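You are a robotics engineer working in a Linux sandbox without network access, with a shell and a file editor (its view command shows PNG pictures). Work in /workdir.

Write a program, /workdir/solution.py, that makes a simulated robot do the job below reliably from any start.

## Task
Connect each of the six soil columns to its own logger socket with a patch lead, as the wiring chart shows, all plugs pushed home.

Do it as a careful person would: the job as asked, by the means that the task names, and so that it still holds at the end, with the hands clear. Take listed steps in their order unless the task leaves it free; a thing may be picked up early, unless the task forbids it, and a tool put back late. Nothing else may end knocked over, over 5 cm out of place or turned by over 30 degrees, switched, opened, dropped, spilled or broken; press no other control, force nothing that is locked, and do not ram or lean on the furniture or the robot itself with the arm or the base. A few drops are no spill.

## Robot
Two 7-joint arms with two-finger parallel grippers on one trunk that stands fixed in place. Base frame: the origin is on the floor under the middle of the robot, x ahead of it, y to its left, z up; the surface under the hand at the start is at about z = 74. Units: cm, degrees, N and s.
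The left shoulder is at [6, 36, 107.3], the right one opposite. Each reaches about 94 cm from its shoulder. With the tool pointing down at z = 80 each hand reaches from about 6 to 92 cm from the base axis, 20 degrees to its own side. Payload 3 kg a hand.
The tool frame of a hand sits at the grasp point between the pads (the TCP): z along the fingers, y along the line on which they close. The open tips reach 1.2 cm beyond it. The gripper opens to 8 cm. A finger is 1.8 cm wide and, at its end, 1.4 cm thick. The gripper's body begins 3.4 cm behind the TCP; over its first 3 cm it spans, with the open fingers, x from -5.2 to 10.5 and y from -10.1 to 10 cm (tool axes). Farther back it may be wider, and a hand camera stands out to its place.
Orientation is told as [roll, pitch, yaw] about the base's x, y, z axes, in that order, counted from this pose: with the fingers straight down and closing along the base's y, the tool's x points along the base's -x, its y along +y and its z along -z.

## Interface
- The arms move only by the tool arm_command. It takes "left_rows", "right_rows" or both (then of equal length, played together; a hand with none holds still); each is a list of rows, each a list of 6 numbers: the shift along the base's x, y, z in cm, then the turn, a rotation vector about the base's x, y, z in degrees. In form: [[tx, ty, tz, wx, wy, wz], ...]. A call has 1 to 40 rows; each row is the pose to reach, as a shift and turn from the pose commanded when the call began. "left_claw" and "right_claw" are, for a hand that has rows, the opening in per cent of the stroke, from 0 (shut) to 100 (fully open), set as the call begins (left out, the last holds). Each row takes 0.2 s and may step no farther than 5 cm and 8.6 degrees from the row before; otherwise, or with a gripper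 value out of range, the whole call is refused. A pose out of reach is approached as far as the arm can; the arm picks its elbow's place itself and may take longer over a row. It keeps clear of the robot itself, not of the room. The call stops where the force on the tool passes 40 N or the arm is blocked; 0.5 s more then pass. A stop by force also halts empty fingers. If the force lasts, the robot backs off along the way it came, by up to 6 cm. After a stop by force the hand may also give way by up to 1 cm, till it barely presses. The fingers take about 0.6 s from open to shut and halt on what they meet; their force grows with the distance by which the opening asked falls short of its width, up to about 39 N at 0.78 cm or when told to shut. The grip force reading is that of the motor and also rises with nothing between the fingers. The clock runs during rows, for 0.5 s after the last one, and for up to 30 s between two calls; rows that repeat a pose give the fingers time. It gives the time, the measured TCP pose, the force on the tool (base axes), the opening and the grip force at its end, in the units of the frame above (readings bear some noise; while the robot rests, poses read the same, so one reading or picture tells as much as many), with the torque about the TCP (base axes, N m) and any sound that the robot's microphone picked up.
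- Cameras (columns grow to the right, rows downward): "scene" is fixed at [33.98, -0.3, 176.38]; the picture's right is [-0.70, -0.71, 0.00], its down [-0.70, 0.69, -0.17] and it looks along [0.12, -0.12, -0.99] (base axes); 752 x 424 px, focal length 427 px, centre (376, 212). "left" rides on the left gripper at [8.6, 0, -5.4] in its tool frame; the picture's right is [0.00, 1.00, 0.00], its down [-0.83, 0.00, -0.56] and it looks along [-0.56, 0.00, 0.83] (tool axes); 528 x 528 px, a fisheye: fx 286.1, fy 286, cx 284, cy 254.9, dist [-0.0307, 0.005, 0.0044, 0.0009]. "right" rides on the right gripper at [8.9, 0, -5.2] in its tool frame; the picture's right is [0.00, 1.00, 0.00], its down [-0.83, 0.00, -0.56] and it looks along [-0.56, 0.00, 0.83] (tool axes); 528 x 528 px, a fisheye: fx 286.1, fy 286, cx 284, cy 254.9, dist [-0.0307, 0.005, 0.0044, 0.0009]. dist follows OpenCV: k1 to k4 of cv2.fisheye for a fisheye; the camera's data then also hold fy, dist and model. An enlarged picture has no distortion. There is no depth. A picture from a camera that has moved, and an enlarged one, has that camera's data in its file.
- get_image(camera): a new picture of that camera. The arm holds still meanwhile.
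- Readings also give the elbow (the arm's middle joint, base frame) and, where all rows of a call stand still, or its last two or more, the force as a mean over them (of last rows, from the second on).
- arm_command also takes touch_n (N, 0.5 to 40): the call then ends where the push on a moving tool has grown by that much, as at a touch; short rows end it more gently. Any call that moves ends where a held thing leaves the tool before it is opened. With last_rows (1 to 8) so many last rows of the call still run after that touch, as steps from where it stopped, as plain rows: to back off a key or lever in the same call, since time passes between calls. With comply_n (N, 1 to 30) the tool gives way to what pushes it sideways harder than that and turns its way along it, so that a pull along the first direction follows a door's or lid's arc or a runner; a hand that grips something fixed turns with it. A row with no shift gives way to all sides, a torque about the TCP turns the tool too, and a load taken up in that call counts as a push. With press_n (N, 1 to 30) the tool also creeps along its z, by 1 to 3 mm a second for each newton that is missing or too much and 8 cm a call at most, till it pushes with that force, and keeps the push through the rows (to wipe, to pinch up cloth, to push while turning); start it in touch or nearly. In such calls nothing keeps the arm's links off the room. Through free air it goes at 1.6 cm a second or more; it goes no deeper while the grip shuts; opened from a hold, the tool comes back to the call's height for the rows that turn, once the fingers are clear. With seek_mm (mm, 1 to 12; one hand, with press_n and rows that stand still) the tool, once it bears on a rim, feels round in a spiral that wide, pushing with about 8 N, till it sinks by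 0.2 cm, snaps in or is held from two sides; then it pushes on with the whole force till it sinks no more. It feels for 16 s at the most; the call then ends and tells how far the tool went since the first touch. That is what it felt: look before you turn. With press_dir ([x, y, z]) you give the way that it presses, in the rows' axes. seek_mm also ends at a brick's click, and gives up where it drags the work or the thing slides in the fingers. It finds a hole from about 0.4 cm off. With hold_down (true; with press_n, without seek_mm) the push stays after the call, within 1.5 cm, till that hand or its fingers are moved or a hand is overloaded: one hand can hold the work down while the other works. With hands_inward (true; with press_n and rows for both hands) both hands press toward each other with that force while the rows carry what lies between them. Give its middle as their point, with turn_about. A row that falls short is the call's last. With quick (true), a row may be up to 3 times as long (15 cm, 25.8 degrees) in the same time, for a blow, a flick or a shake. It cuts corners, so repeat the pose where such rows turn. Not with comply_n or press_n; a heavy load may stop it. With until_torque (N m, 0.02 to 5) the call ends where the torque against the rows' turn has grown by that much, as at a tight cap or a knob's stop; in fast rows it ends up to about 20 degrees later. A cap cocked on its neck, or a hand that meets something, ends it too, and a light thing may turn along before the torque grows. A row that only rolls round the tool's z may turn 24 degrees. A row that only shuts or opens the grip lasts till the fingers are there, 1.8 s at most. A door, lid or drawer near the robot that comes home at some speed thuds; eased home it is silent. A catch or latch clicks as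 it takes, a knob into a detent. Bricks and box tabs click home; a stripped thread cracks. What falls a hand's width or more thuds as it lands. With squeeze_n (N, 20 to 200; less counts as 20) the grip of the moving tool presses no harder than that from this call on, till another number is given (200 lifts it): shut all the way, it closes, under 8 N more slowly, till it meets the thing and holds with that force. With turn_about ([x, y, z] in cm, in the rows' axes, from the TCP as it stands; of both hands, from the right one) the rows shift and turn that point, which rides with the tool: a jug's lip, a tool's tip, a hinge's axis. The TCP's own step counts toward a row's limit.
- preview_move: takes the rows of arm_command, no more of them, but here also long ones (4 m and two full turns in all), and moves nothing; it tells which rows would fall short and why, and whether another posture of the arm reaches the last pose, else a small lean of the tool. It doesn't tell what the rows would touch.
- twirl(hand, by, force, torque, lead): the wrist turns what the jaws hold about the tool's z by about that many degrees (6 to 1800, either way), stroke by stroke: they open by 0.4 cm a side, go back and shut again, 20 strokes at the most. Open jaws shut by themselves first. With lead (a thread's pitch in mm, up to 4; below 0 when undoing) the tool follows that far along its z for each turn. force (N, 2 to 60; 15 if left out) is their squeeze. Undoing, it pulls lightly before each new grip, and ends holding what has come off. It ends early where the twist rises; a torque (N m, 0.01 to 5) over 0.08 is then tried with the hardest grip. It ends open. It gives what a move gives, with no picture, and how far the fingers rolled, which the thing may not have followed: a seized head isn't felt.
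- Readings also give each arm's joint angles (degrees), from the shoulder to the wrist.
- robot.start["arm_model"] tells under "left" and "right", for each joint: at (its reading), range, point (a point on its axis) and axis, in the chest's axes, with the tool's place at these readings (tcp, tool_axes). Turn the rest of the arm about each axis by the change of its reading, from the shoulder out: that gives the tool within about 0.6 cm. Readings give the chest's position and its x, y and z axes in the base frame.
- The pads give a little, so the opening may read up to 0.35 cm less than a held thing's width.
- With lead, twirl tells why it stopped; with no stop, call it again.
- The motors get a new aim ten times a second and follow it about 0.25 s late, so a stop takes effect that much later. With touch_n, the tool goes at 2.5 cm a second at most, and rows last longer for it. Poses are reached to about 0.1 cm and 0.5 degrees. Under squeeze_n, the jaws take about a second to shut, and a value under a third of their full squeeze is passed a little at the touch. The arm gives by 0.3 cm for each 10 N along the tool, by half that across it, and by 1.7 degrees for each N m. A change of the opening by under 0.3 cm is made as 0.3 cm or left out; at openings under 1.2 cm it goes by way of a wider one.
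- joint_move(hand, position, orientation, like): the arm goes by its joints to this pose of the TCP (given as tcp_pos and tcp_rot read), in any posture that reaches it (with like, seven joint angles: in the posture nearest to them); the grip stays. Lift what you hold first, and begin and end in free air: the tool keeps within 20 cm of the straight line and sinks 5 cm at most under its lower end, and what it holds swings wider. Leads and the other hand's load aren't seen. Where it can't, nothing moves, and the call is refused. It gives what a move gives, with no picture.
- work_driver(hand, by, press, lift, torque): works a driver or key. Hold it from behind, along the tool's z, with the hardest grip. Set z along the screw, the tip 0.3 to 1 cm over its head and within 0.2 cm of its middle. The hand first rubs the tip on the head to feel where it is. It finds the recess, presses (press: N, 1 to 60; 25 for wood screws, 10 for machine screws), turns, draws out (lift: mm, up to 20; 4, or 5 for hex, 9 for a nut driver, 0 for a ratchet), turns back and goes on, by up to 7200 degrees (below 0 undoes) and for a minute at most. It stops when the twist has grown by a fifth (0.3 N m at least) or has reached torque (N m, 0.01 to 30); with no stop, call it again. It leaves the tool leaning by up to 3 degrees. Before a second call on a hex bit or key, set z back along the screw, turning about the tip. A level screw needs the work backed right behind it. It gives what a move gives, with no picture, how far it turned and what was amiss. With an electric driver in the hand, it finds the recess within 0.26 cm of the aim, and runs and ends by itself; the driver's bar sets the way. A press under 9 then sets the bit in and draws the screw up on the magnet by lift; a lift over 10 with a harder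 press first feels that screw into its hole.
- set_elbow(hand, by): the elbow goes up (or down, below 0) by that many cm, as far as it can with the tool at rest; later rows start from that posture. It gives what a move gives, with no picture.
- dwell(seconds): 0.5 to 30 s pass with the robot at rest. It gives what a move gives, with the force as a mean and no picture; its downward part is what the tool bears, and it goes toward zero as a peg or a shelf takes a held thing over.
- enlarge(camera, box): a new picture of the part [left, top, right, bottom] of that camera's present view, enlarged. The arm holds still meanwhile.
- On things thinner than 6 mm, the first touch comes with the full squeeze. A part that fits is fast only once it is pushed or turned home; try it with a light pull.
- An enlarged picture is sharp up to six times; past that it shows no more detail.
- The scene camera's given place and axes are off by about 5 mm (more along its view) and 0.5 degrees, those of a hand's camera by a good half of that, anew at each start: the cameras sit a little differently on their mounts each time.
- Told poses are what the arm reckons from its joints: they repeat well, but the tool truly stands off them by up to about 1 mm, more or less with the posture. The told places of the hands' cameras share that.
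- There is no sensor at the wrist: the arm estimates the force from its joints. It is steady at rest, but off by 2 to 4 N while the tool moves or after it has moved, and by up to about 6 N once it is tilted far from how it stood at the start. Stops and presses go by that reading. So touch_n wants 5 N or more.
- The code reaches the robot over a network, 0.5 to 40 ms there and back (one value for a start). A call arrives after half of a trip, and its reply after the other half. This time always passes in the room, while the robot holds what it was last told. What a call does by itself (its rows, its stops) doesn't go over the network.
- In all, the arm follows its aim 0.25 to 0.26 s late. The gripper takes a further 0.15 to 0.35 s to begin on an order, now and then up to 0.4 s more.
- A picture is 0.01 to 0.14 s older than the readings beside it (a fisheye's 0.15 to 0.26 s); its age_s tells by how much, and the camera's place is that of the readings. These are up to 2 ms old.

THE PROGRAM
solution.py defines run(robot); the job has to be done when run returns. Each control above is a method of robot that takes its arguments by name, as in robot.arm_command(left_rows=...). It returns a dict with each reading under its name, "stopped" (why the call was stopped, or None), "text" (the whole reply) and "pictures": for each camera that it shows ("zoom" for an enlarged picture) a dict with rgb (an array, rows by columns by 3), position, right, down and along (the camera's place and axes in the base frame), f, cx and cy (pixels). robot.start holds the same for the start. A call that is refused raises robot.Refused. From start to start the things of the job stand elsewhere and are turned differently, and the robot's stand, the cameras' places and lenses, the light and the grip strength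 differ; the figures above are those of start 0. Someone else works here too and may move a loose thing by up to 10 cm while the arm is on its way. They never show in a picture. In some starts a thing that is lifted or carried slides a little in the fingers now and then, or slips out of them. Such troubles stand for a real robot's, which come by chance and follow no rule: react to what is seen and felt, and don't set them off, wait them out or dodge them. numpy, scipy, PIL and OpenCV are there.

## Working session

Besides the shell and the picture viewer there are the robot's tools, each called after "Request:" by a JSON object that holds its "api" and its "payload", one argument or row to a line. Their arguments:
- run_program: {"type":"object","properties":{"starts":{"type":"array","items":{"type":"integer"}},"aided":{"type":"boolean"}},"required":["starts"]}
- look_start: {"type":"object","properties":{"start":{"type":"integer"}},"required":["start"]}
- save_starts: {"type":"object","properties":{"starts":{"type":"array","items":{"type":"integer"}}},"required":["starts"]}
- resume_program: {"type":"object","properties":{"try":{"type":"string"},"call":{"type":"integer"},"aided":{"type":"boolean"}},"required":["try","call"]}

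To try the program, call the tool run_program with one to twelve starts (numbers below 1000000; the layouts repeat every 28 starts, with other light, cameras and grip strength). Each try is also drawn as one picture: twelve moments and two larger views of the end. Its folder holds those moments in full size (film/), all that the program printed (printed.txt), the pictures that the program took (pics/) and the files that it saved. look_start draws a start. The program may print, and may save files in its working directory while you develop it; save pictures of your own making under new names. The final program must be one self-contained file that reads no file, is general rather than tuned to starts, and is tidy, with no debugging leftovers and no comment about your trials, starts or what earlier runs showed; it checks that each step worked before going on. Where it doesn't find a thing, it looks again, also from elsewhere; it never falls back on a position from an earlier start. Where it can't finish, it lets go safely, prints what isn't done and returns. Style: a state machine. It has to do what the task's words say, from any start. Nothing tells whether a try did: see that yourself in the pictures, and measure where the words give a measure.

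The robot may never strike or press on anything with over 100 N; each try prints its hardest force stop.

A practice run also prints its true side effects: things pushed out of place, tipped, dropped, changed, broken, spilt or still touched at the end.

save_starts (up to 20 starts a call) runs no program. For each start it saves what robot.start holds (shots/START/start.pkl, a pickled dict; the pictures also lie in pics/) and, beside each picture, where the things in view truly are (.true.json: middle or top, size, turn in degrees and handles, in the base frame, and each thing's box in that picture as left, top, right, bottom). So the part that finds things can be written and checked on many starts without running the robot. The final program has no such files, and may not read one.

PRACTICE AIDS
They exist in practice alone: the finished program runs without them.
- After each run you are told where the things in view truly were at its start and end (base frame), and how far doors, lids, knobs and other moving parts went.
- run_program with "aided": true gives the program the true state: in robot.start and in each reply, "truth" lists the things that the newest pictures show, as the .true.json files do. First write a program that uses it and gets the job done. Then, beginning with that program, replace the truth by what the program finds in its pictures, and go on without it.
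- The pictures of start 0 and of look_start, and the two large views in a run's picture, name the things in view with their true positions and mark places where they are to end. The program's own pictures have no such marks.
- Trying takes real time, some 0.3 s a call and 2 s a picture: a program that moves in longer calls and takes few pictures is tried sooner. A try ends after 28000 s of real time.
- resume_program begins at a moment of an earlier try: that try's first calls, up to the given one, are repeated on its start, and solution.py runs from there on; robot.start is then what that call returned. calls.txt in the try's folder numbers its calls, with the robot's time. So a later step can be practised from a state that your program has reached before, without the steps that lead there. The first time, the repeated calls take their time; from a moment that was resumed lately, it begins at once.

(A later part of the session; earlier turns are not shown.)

Request:
{"api": "run_program", "payload": {
  "starts": [149,150,151,152,153,154,155,156,157,158,159,160]
}}

```text
start 149: the program ran to its end; ended at 1175 s after 425 calls; force stops 0; side effects: none; picture: runs/032_start149/film.png
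truly, at the start (base frame, cm): red patch lead middle [42.2, 11.3, 74.3]; red jack plug middle [41.7, -3.5, 74.6], turned 87.0 degrees; red jack plug middle [45.7, -3.0, 74.6], turned 80.0 degrees; yellow patch lead middle [41.6, -38.8, 74.3]; yellow jack plug middle [38.4, -24.4, 74.6], turned 120.0 degrees; yellow jack plug middle [42.4, -24.0, 74.6], turned 64.0 degrees; green patch lead middle [50.5, 4.6, 74.3]; green jack plug middle [48.3, -10.0, 74.6], turned 96.0 degrees; green jack plug middle [52.3, -10.0, 74.6], turned 132.0 degrees; blue patch lead middle [56.5, -41.9, 74.4]; blue jack plug middle [48.3, -29.1, 74.6], turned -163.0 degrees; blue jack plug middle [53.1, -28.1, 74.6], turned -59.0 degrees; purple patch lead middle [63.1, -1.2, 74.3]; purple jack plug middle [57.6, -14.4, 74.6], turned 81.0 degrees; purple jack plug middle [61.2, -16.0, 74.6], turned 64.0 degrees; orange patch lead middle [54.8, -38.8, 74.3]
truly, at the end (base frame, cm): red patch lead middle [52.0, 1.0, 76.0]; red jack plug middle [65.9, -7.8, 78.5], turned -88.0 degrees; red jack plug middle [65.9, 9.5, 78.5], turned -131.0 degrees; yellow patch lead middle [52.0, -35.0, 76.1]; yellow jack plug middle [65.9, -26.3, 78.5], turned -177.0 degrees; yellow jack plug middle [65.9, -43.5, 78.5], turned 83.0 degrees; green patch lead middle [54.3, 1.4, 76.0]; green jack plug middle [65.9, -15.2, 78.5], turned -96.0 degrees; green jack plug middle [65.9, 18.0, 78.5], turned -112.0 degrees; blue patch lead middle [52.8, -23.8, 76.0]; blue jack plug middle [65.9, -11.5, 78.5], turned -35.0 degrees; blue jack plug middle [65.9, -35.0, 78.5], turned 52.0 degrees; purple patch lead middle [56.0, -11.8, 76.0]; purple jack plug middle [65.9, -22.6, 78.5], turned -90.0 degrees; purple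 jack plug middle [65.9, 1.0, 78.5], turned -129.0 degrees; orange patch lead middle [54.2, -35.6, 76.2]
All six columns are connected.

start 150: the program ran to its end; ended at 1441 s after 535 calls; force stops 0; side effects: none; picture: runs/032_start150/film.png
truly, at the start (base frame, cm): red patch lead middle [58.7, 21.9, 74.3]; red jack plug middle [49.5, 10.4, 74.6], turned 44.0 degrees; red jack plug middle [52.9, 8.3, 74.6], turned -25.0 degrees; yellow patch lead middle [46.3, -18.4, 74.1]; yellow jack plug middle [49.4, -4.0, 74.6], turned -106.0 degrees; yellow jack plug middle [53.1, -5.3, 74.6], turned -17.0 degrees; green patch lead middle [54.1, 16.4, 74.6]; green jack plug middle [55.7, 1.8, 74.6], turned -70.0 degrees; green jack plug middle [59.5, 3.0, 74.6], turned 110.0 degrees; blue patch lead middle [57.5, -20.6, 74.3]; blue jack plug middle [58.8, -5.9, 74.6], turned 68.0 degrees; blue jack plug middle [62.7, -6.8, 74.6], turned 80.0 degrees; purple patch lead middle [73.7, 20.5, 74.3]; purple jack plug middle [68.4, 7.6, 74.6], turned -9.0 degrees; purple jack plug middle [71.9, 5.6, 74.6], turned 68.0 degrees; orange patch lead middle [74.6, -16.4, 74.3]
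truly, at the end (base frame, cm): red patch lead middle [62.0, 16.2, 76.0]; red jack plug middle [75.9, 7.2, 78.5], turned -31.0 degrees; red jack plug middle [75.9, 24.5, 78.5], turned -141.0 degrees; yellow patch lead middle [63.1, -19.9, 76.1]; yellow jack plug middle [75.9, -28.5, 78.5], turned -59.0 degrees; yellow jack plug middle [75.9, -11.2, 78.5], turned -171.0 degrees; green patch lead middle [62.8, 4.7, 75.9]; green jack plug middle [75.9, -7.6, 78.5], turned -116.0 degrees; green jack plug middle [75.9, 16.0, 78.5], turned 165.0 degrees; blue patch lead middle [64.3, -20.4, 76.1]; blue jack plug middle [75.9, -3.9, 78.5], turned -108.0 degrees; blue jack plug middle [75.9, -37.0, 78.5], turned 30.0 degrees; purple patch lead middle [67.5, 15.9, 76.4]; purple jack plug middle [75.8, -0.2, 78.6], turned -12.0 degrees; purple jack plug middle [75.9, 33.0, 78.5], turned 91.0 degrees; orange patch lead middle [62.9, -7.4, 75.6]
Setback: the fingers closed to 0.0 cm, not on the purple cable alone
All six columns are connected.

start 151: the program ran to its end; ended at 1412 s after 537 calls; force stops 0; side effects: none; picture: runs/032_start151/film.png
truly, at the start (base frame, cm): red patch lead middle [50.5, 26.2, 74.3]; red jack plug middle [51.2, 11.5, 74.6], turned 92.0 degrees; red jack plug middle [55.1, 12.2, 74.6], turned 89.0 degrees; yellow patch lead middle [48.2, -34.9, 74.3]; yellow jack plug middle [49.9, -20.0, 74.6], turned 57.0 degrees; yellow jack plug middle [53.2, -21.5, 74.6], turned -59.0 degrees; green patch lead middle [57.0, 19.7, 74.3]; green jack plug middle [58.5, 5.1, 74.6], turned 2.0 degrees; green jack plug middle [62.4, 6.0, 74.6], turned 30.0 degrees; blue patch lead middle [57.4, -28.2, 74.3]; blue jack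 plug middle [58.1, -13.7, 74.6], turned 80.0 degrees; blue jack plug middle [63.3, -14.5, 74.6], turned -117.0 degrees; purple patch lead middle [67.4, 18.8, 74.3]; purple jack plug middle [66.7, 4.5, 74.6], turned 31.0 degrees; purple jack plug middle [71.0, 4.2, 74.6], turned 85.0 degrees; orange patch lead middle [62.8, -19.9, 74.3]
truly, at the end (base frame, cm): red patch lead middle [62.2, 17.5, 76.1]; red jack plug middle [75.9, 7.2, 78.5], turned -41.0 degrees; red jack plug middle [75.9, 24.5, 78.5], turned -127.0 degrees; yellow patch lead middle [62.0, -19.6, 76.3]; yellow jack plug middle [75.9, -11.3, 78.5], turned -29.0 degrees; yellow jack plug middle [75.9, -28.5, 78.5], turned 51.0 degrees; green patch lead middle [62.7, 4.3, 75.9]; green jack plug middle [75.9, -7.5, 78.5], turned -108.0 degrees; green jack plug middle [75.9, 16.0, 78.5], turned -140.0 degrees; blue patch lead middle [63.7, -10.9, 75.7]; blue jack plug middle [75.9, 3.5, 78.5], turned -62.0 degrees; blue jack plug middle [75.9, -20.0, 78.5], turned 52.0 degrees; purple patch lead middle [64.3, 16.5, 76.2]; purple jack plug middle [75.9, -0.1, 78.5], turned -93.0 degrees; purple jack plug middle [75.9, 33.0, 78.5], turned -136.0 degrees; orange patch lead middle [67.6, -20.2, 77.2]
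Setback: the orange plug has turned in the fingers
Setback: the orange plug is no longer where it was seen
Setback: the orange plug is no longer where it was seen
Setback: the orange plug is no longer where it was seen
Setback: the orange plug is no longer where it was seen
All six columns are connected.

start 152: the program ran to its end; ended at 1344 s after 489 calls; force stops 0; side effects: none; picture: runs/032_start152/film.png
truly, at the start (base frame, cm): red patch lead middle [53.5, 16.2, 74.3]; red jack plug middle [51.4, 1.6, 74.6], turned 88.0 degrees; red jack plug middle [55.4, 1.6, 74.6], turned 85.0 degrees; yellow patch lead middle [45.5, -33.1, 74.3]; yellow jack plug middle [45.3, -18.3, 74.6], turned 108.0 degrees; yellow jack plug middle [49.3, -18.8, 74.6], turned 52.0 degrees; green patch lead middle [54.5, 4.2, 74.3]; green jack plug middle [50.7, -10.3, 74.6], turned 149.0 degrees; green jack plug middle [54.6, -9.4, 74.6], turned 60.0 degrees; blue patch lead middle [55.2, -41.2, 74.4]; blue jack plug middle [53.0, -25.9, 74.6], turned 89.0 degrees; blue jack plug middle [56.6, -27.4, 74.8], turned -3.0 degrees; purple patch lead middle [67.9, 14.7, 74.3]; purple jack plug middle [63.8, 1.0, 74.6], turned 88.0 degrees; purple jack plug middle [67.6, -0.3, 74.6], turned 71.0 degrees; orange patch lead middle [59.9, -28.7, 74.3]
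truly, at the end (base frame, cm): red patch lead middle [57.8, -5.7, 75.7]; red jack plug middle [70.8, -17.6, 78.5], turned -157.0 degrees; red jack plug middle [70.9, 6.0, 78.5], turned -128.0 degrees; yellow patch lead middle [58.0, -30.2, 76.2]; yellow jack plug middle [70.8, -38.5, 78.5], turned 55.0 degrees; yellow jack plug middle [70.8, -21.3, 78.5], turned -173.0 degrees; green patch lead middle [57.7, 8.6, 76.0]; green jack plug middle [70.9, -2.8, 78.5], turned -41.0 degrees; green jack plug middle [70.9, 14.5, 78.5], turned -98.0 degrees; blue patch lead middle [59.4, -22.6, 76.0]; blue jack plug middle [70.8, -6.5, 78.5], turned -66.0 degrees; blue jack plug middle [70.9, -30.0, 78.5], turned 68.0 degrees; purple patch lead middle [59.4, 6.2, 76.0]; purple jack plug middle [70.9, -10.1, 78.5], turned -108.0 degrees; purple jack plug middle [70.9, 23.0, 78.5], turned -99.0 degrees; orange patch lead middle [63.9, -31.5, 76.6]
Setback: the fingers met something on the way down
Setback: the fingers met something on the way down
Setback: the fingers met something on the way down
Setback: the yellow plug does not sit in the fingers
All six columns are connected.

start 153: the program ran to its end; ended at 1304 s after 567 calls; force stops 0; side effects: wj yellow lead a on the floor; wj yellow lead b on the floor; picture: runs/032_start153/film.png
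truly, at the start (base frame, cm): red patch lead middle [40.7, 25.0, 74.3]; red jack plug middle [42.0, 10.4, 74.6], turned 94.0 degrees; red jack plug middle [45.9, 11.3, 74.6], turned 137.0 degrees; yellow patch lead middle [44.9, -29.2, 74.3]; yellow jack plug middle [42.3, -14.7, 74.6], turned 117.0 degrees; yellow jack plug middle [46.3, -14.5, 74.6], turned 62.0 degrees; green patch lead middle [48.4, 15.3, 74.3]; green jack plug middle [44.9, 0.9, 74.6], turned 54.0 degrees; green jack plug middle [48.7, 2.1, 74.6], turned -166.0 degrees; blue patch lead middle [50.5, -20.9, 74.3]; blue jack plug middle [47.0, -6.6, 74.6], turned 87.0 degrees; blue jack plug middle [51.0, -6.1, 74.6], turned 99.0 degrees; purple patch lead middle [63.1, 26.5, 74.3]; purple jack plug middle [60.0, 12.0, 74.6], turned 117.0 degrees; purple jack plug middle [64.0, 11.7, 74.6], turned 61.0 degrees; orange patch lead middle [62.3, -30.0, 74.3]
truly, at the end (base frame, cm): red patch lead middle [53.1, 16.0, 76.2]; red jack plug middle [65.9, 24.5, 78.5], turned 140.0 degrees; red jack plug middle [65.9, 7.2, 78.5], turned -78.0 degrees; yellow patch lead middle [27.6, -1.8, 0.4]; green patch lead middle [53.5, 5.6, 75.9]; green jack plug middle [65.9, -7.6, 78.5], turned -141.0 degrees; green jack plug middle [65.9, 16.0, 78.5], turned 117.0 degrees; blue patch lead middle [52.7, -8.6, 76.0]; blue jack plug middle [65.9, 3.5, 78.5], turned -59.0 degrees; blue jack plug middle [65.9, -20.0, 78.5], turned 21.0 degrees; purple patch lead middle [54.3, 16.4, 76.1]; purple jack plug middle [65.9, -0.2, 78.5], turned -97.0 degrees; purple jack plug middle [65.9, 33.0, 78.5], turned 139.0 degrees; orange patch lead middle [54.3, -20.0, 76.2]; orange jack plug middle [65.9, -3.9, 78.5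], turned 93.0 degrees; orange jack plug middle [65.9, -37.0, 78.5], turned 23.0 degrees
Setback: the fingers met something on the way down
Setback: there is no place to take the yellow cable
Setback: there is no place to take the yellow cable
Setback: there is no place to take the yellow cable
Setback: there is no place to take the yellow cable
Setback: there is no place to take the yellow cable
Setback: there is no place to take the yellow cable
Setback: there is no place to take the yellow cable
Setback: there is no place to take the yellow cable
Setback: there is no place to take the yellow cable
Setback: there is no place to take the yellow cable
Setback: there is no place to take the yellow cable
Setback: there is no place to take the yellow cable
Not connected: columns [5] from the left.

start 154: the program ran to its end; ended at 1196 s after 459 calls; force stops 1, the hardest at 40 N; side effects: none; picture: runs/032_start154/film.png
truly, at the start (base frame, cm): red patch lead middle [48.5, 19.4, 74.2]; red jack plug middle [51.2, 4.9, 74.6], turned -176.0 degrees; red jack plug middle [55.0, 6.2, 74.6], turned 172.0 degrees; yellow patch lead middle [47.9, -25.4, 74.2]; yellow jack plug middle [49.2, -10.7, 74.6], turned 5.0 degrees; yellow jack plug middle [53.1, -11.6, 74.6], turned 6.0 degrees; green patch lead middle [59.4, 10.1, 74.3]; green jack plug middle [59.0, -4.8, 74.6], turned 34.0 degrees; green jack plug middle [62.9, -4.0, 74.6], turned -14.0 degrees; blue patch lead middle [63.8, -31.1, 74.3]; blue jack plug middle [57.6, -17.7, 74.6], turned 96.0 degrees; blue jack plug middle [61.4, -16.5, 74.6], turned 113.0 degrees; purple patch lead middle [65.1, 13.9, 74.3]; purple jack plug middle [69.2, -0.6, 74.6], turned 89.0 degrees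; purple jack plug middle [72.3, 1.6, 74.6], turned -3.0 degrees; orange patch lead middle [73.1, -41.0, 74.5]
truly, at the end (base frame, cm): red patch lead middle [61.9, 5.6, 76.7]; red jack plug middle [75.8, -2.8, 78.5], turned -32.0 degrees; red jack plug middle [75.9, 14.5, 78.5], turned -95.0 degrees; yellow patch lead middle [62.0, -30.1, 76.1]; yellow jack plug middle [75.9, -21.3, 78.5], turned -125.0 degrees; yellow jack plug middle [75.9, -38.5, 78.5], turned 15.0 degrees; green patch lead middle [68.6, 5.0, 77.9]; green jack plug middle [75.9, 22.9, 78.5], turned -102.0 degrees; green jack plug middle [75.9, -10.1, 78.5], turned -90.0 degrees; blue patch lead middle [62.9, -18.0, 75.8]; blue jack plug middle [75.9, -6.5, 78.5], turned -4.0 degrees; blue jack plug middle [75.9, -30.0, 78.5], turned 38.0 degrees; purple patch lead middle [65.3, -2.5, 77.0]; purple jack plug middle [75.9, -17.6, 78.5], turned -90.0 degrees; purple jack plug middle [75.9, 6.0, 78.5], turned -106.0 degrees; orange patch lead middle [64.1, -30.4, 76.2]
Setback: the fingers closed to 0.0 cm, not on the green cable alone
All six columns are connected.

start 155: the program ran to its end; ended at 1111 s after 420 calls; force stops 0; side effects: none; picture: runs/032_start155/film.png
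truly, at the start (base frame, cm): red patch lead middle [48.3, 8.6, 74.3]; red jack plug middle [46.0, -6.4, 74.6], turned 137.0 degrees; red jack plug middle [49.8, -5.5, 74.6], turned -139.0 degrees; yellow patch lead middle [52.0, -45.9, 74.3]; yellow jack plug middle [51.3, -31.2, 74.6], turned 110.0 degrees; yellow jack plug middle [55.3, -31.5, 74.6], turned 54.0 degrees; green patch lead middle [53.5, 10.9, 74.3]; green jack plug middle [54.9, -3.3, 74.6], turned -97.0 degrees; green jack plug middle [58.1, -3.5, 74.6], turned 108.0 degrees; blue patch lead middle [44.9, -28.9, 74.2]; blue jack plug middle [51.4, -15.7, 74.6], turned -22.0 degrees; blue jack plug middle [54.7, -17.9, 74.6], turned -14.0 degrees; purple patch lead middle [64.5, 2.3, 74.3]; purple jack plug middle [62.1, -12.3, 74.6], turned 119.0 degrees; purple jack plug middle [66.1, -12.4, 74.6], turned 63.0 degrees; orange patch lead middle [64.4, -47.6, 74.3]
truly, at the end (base frame, cm): red patch lead middle [57.0, 1.0, 76.1]; red jack plug middle [70.9, -7.8, 78.5], turned -69.0 degrees; red jack plug middle [70.9, 9.5, 78.5], turned -94.0 degrees; yellow patch lead middle [57.8, -23.4, 75.8]; yellow jack plug middle [70.9, -11.5, 78.5], turned -19.0 degrees; yellow jack plug middle [70.9, -35.0, 78.5], turned 21.0 degrees; green patch lead middle [57.7, -10.5, 76.0]; green jack plug middle [70.9, -22.5, 78.5], turned 109.0 degrees; green jack plug middle [70.9, 1.0, 78.5], turned -113.0 degrees; blue patch lead middle [58.3, -34.5, 76.3]; blue jack plug middle [70.9, -43.5, 78.5], turned 80.0 degrees; blue jack plug middle [70.9, -26.3, 78.5], turned 123.0 degrees; purple patch lead middle [59.3, 1.4, 76.2]; purple jack plug middle [70.8, -15.2, 78.5], turned -56.0 degrees; purple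 jack plug middle [70.9, 18.0, 78.5], turned -102.0 degrees; orange patch lead middle [59.3, -35.4, 76.1]
Setback: the fingers met something on the way down
All six columns are connected.

start 156: the program ran to its end; ended at 1247 s after 444 calls; force stops 0; side effects: none; picture: runs/032_start156/film.png
truly, at the start (base frame, cm): red patch lead middle [46.1, 2.6, 74.3]; red jack plug middle [43.5, -11.9, 74.6], turned 79.0 degrees; red jack plug middle [47.5, -12.1, 74.6], turned 72.0 degrees; yellow patch lead middle [47.9, -37.6, 74.4]; yellow jack plug middle [43.5, -23.4, 74.6], turned -48.0 degrees; yellow jack plug middle [46.4, -23.3, 74.6], turned -75.0 degrees; green patch lead middle [56.9, 11.5, 74.3]; green jack plug middle [55.9, -3.2, 74.6], turned 101.0 degrees; green jack plug middle [59.8, -3.0, 74.6], turned 146.0 degrees; blue patch lead middle [49.2, -34.7, 74.3]; blue jack plug middle [51.9, -20.3, 74.6], turned 17.0 degrees; blue jack plug middle [55.6, -21.5, 74.6], turned 10.0 degrees; purple patch lead middle [62.8, -1.3, 74.3]; purple jack plug middle [56.4, -14.5, 74.6], turned 77.0 degrees; purple jack plug middle [60.2, -15.8, 74.6], turned 63.0 degrees; orange patch lead middle [61.5, -36.8, 74.3]
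truly, at the end (base frame, cm): red patch lead middle [57.0, 1.0, 76.1]; red jack plug middle [70.9, -7.8, 78.5], turned -29.0 degrees; red jack plug middle [70.9, 9.5, 78.5], turned -106.0 degrees; yellow patch lead middle [59.3, -35.3, 76.2]; yellow jack plug middle [70.9, -18.9, 78.5], turned -56.0 degrees; yellow jack plug middle [70.9, -52.0, 78.5], turned 62.0 degrees; green patch lead middle [57.8, -10.8, 75.7]; green jack plug middle [70.9, -22.5, 78.5], turned 129.0 degrees; green jack plug middle [70.9, 1.0, 78.5], turned -172.0 degrees; blue patch lead middle [57.1, -35.9, 76.2]; blue jack plug middle [70.9, -26.2, 78.5], turned 101.0 degrees; blue jack plug middle [70.8, -43.5, 78.5], turned -78.0 degrees; purple patch lead middle [59.4, 1.6, 76.1]; purple jack plug middle [70.9, -15.1, 78.5], turned -104.0 degrees; purple jack plug middle [70.9, 18.0, 78.5], turned -136.0 degrees; orange patch lead middle [58.5, -26.3, 76.0]
All six columns are connected.

start 157: the program ran to its end; ended at 1167 s after 430 calls; force stops 0; side effects: none; picture: runs/032_start157/film.png
truly, at the start (base frame, cm): red patch lead middle [41.3, 6.0, 74.3]; red jack plug middle [41.1, -8.8, 74.6], turned 100.0 degrees; red jack plug middle [45.1, -8.2, 74.6], turned -106.0 degrees; yellow patch lead middle [44.7, -46.2, 74.3]; yellow jack plug middle [38.6, -32.7, 74.6], turned 121.0 degrees; yellow jack plug middle [42.5, -31.6, 74.6], turned 170.0 degrees; green patch lead middle [45.2, -1.1, 74.3]; green jack plug middle [45.9, -15.9, 74.6], turned 78.0 degrees; green jack plug middle [49.9, -15.1, 74.6], turned -21.0 degrees; blue patch lead middle [41.8, -39.3, 74.6]; blue jack plug middle [47.5, -25.9, 74.6], turned -122.0 degrees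; blue jack plug middle [50.9, -27.9, 74.6], turned 60.0 degrees; purple patch lead middle [54.7, -2.5, 74.3]; purple jack plug middle [60.5, -16.1, 74.6], turned 139.0 degrees; purple jack plug middle [63.9, -14.1, 74.6], turned 106.0 degrees; orange patch lead middle [55.3, -42.6, 74.3]
truly, at the end (base frame, cm): red patch lead middle [53.1, 0.5, 76.0]; red jack plug middle [65.9, 9.5, 78.5], turned -123.0 degrees; red jack plug middle [65.8, -7.8, 78.5], turned 94.0 degrees; yellow patch lead middle [52.0, -35.2, 76.1]; yellow jack plug middle [65.9, -26.2, 78.5], turned 178.0 degrees; yellow jack plug middle [65.9, -43.5, 78.5], turned 67.0 degrees; green patch lead middle [53.3, -10.8, 76.5]; green jack plug middle [65.9, -22.5, 78.5], turned -162.0 degrees; green jack plug middle [65.9, 1.0, 78.5], turned -108.0 degrees; blue patch lead middle [52.6, -23.7, 76.1]; blue jack plug middle [65.9, -11.5, 78.5], turned 0.0 degrees; blue jack plug middle [65.9, -35.0, 78.5], turned -18.0 degrees; purple patch lead middle [54.8, 2.4, 76.0]; purple jack plug middle [65.9, -15.1, 78.5], turned -102.0 degrees; purple jack plug middle [65.9, 18.0, 78.5], turned -95.0 degrees; orange patch lead middle [54.3, -35.4, 76.2]
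Setback: the fingers met something on the way down
Setback: the fingers met something on the way down
All six columns are connected.

start 158: the program ran to its end; ended at 1260 s after 452 calls; force stops 0; side effects: none; picture: runs/032_start158/film.png
truly, at the start (base frame, cm): red patch lead middle [46.0, 21.4, 74.3]; red jack plug middle [44.2, 6.7, 74.6], turned 82.0 degrees; red jack plug middle [48.2, 6.8, 74.6], turned 75.0 degrees; yellow patch lead middle [57.3, -25.8, 75.1]; yellow jack plug middle [54.9, -11.1, 74.8], turned 0.0 degrees; yellow jack plug middle [58.3, -11.4, 74.6], turned 0.0 degrees; green patch lead middle [51.5, 28.4, 74.3]; green jack plug middle [50.6, 13.6, 74.6], turned 101.0 degrees; green jack plug middle [54.6, 13.9, 74.6], turned 137.0 degrees; blue patch lead middle [52.5, -14.7, 74.3]; blue jack plug middle [49.1, 0.0, 74.6], turned 23.0 degrees; blue jack plug middle [53.3, -0.4, 74.6], turned 13.0 degrees; purple patch lead middle [69.0, 33.2, 74.3]; purple jack plug middle [65.5, 19.3, 74.6], turned 90.0 degrees; purple jack plug middle [69.3, 18.2, 74.6], turned 73.0 degrees; orange patch lead middle [61.1, -27.2, 74.3]
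truly, at the end (base frame, cm): red patch lead middle [57.0, 21.2, 76.1]; red jack plug middle [70.9, 12.2, 78.5], turned -3.0 degrees; red jack plug middle [70.9, 29.5, 78.5], turned 132.0 degrees; yellow patch lead middle [57.8, -3.4, 75.8]; yellow jack plug middle [70.9, 8.5, 78.5], turned -74.0 degrees; yellow jack plug middle [70.9, -15.0, 78.5], turned 3.0 degrees; green patch lead middle [59.3, 21.5, 76.1]; green jack plug middle [70.9, 4.8, 78.5], turned -97.0 degrees; green jack plug middle [70.9, 38.0, 78.5], turned -105.0 degrees; blue patch lead middle [57.0, -15.1, 76.1]; blue jack plug middle [70.9, -6.2, 78.5], turned -100.0 degrees; blue jack plug middle [70.9, -23.5, 78.5], turned -72.0 degrees; purple patch lead middle [57.9, 8.5, 76.0]; purple jack plug middle [70.9, -2.5, 78.5], turned -108.0 degrees; purple jack plug middle [70.9, 21.0, 78.5], turned -108.0 degrees; orange patch lead middle [59.4, -15.4, 76.2]
All six columns are connected.

start 159: the program ran to its end; ended at 1475 s after 526 calls; force stops 0; side effects: none; picture: runs/032_start159/film.png
truly, at the start (base frame, cm): red patch lead middle [46.3, 16.3, 74.3]; red jack plug middle [43.0, 1.9, 74.6], turned 76.0 degrees; red jack plug middle [47.0, 1.6, 74.6], turned 69.0 degrees; yellow patch lead middle [54.3, -39.7, 74.3]; yellow jack plug middle [50.9, -25.3, 74.6], turned 106.0 degrees; yellow jack plug middle [54.8, -24.9, 74.6], turned 91.0 degrees; green patch lead middle [55.8, 13.9, 74.3]; green jack plug middle [53.5, -0.7, 74.6], turned 167.0 degrees; green jack plug middle [57.5, -0.7, 74.6], turned 130.0 degrees; blue patch lead middle [53.2, -22.6, 74.4]; blue jack plug middle [53.3, -7.9, 74.6], turned 71.0 degrees; blue jack plug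 middle [57.3, -8.5, 74.6], turned 91.0 degrees; purple patch lead middle [61.3, 20.3, 74.3]; purple jack plug middle [64.7, 6.8, 74.6], turned -50.0 degrees; purple jack plug middle [68.8, 6.9, 74.6], turned 107.0 degrees; orange patch lead middle [67.8, -19.3, 74.3]
truly, at the end (base frame, cm): red patch lead middle [57.0, 11.0, 76.1]; red jack plug middle [70.9, 2.2, 78.5], turned 3.0 degrees; red jack plug middle [70.9, 19.5, 78.5], turned -113.0 degrees; yellow patch lead middle [57.0, -25.7, 76.1]; yellow jack plug middle [70.9, -16.3, 78.5], turned -169.0 degrees; yellow jack plug middle [70.9, -33.5, 78.5], turned 57.0 degrees; green patch lead middle [59.3, 11.6, 76.2]; green jack plug middle [70.9, -5.1, 78.5], turned -96.0 degrees; green jack plug middle [70.9, 28.0, 78.5], turned -121.0 degrees; blue patch lead middle [59.5, -25.9, 76.1]; blue jack plug middle [70.9, -8.9, 78.5], turned -7.0 degrees; blue jack plug middle [70.9, -42.0, 78.5], turned -17.0 degrees; purple patch lead middle [59.1, 2.7, 76.3]; purple jack plug middle [70.9, -12.5, 78.5], turned 76.0 degrees; purple jack plug middle [70.9, 11.0, 78.5], turned 146.0 degrees; orange patch lead middle [57.8, -13.4, 75.7]
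Setback: the yellow plug does not sit in the fingers
Setback: the purple plug has turned in the fingers
All six columns are connected.

start 160: the program ran to its end; ended at 1070 s after 417 calls; force stops 0; side effects: none; picture: runs/032_start160/film.png
truly, at the start (base frame, cm): red patch lead middle [44.6, 16.4, 75.4]; red jack plug middle [43.1, 1.5, 74.6], turned 177.0 degrees; red jack plug middle [47.4, 2.5, 74.6], turned -174.0 degrees; yellow patch lead middle [40.1, -20.6, 73.6]; yellow jack plug middle [45.0, -6.7, 74.6], turned -63.0 degrees; yellow jack plug middle [48.5, -8.5, 74.6], turned -40.0 degrees; green patch lead middle [52.5, 15.0, 74.3]; green jack plug middle [52.7, 0.4, 74.6], turned -65.0 degrees; green jack plug middle [56.5, 0.8, 74.6], turned 116.0 degrees; blue patch lead middle [60.6, -26.0, 74.4]; blue jack plug middle [53.8, -12.9, 74.6], turned 47.0 degrees; blue jack plug middle [57.4, -11.7, 74.6], turned -28.0 degrees; purple patch lead middle [64.8, 28.4, 74.3]; purple jack plug middle [66.4, 13.7, 74.6], turned 135.0 degrees; purple jack plug middle [70.2, 14.7, 74.6], turned 79.0 degrees; orange patch lead middle [65.5, -30.2, 74.3]
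truly, at the end (base frame, cm): red patch lead middle [57.0, 16.0, 76.4]; red jack plug middle [70.9, 7.2, 78.5], turned -39.0 degrees; red jack plug middle [70.9, 24.5, 78.5], turned -90.0 degrees; yellow patch lead middle [58.0, -19.9, 76.2]; yellow jack plug middle [70.9, -28.5, 78.5], turned 15.0 degrees; yellow jack plug middle [70.9, -11.3, 78.5], turned -156.0 degrees; green patch lead middle [57.8, 4.3, 75.8]; green jack plug middle [70.9, -7.6, 78.5], turned -112.0 degrees; green jack plug middle [70.9, 16.0, 78.5], turned -145.0 degrees; blue patch lead middle [57.6, -8.8, 76.1]; blue jack plug middle [70.9, 3.5, 78.5], turned -70.0 degrees; blue jack plug middle [70.9, -20.0, 78.5], turned 3.0 degrees; purple patch lead middle [59.3, 16.4, 76.1]; purple jack plug middle [70.9, -0.2, 78.5], turned -79.0 degrees; purple jack plug middle [70.9, 33.0, 78.5], turned 111.0 degrees; orange patch lead middle [59.3, -20.5, 76.2]
Setback: the right hand did not get to [ 46.7 -12.3  76.8]
All six columns are connected.
```

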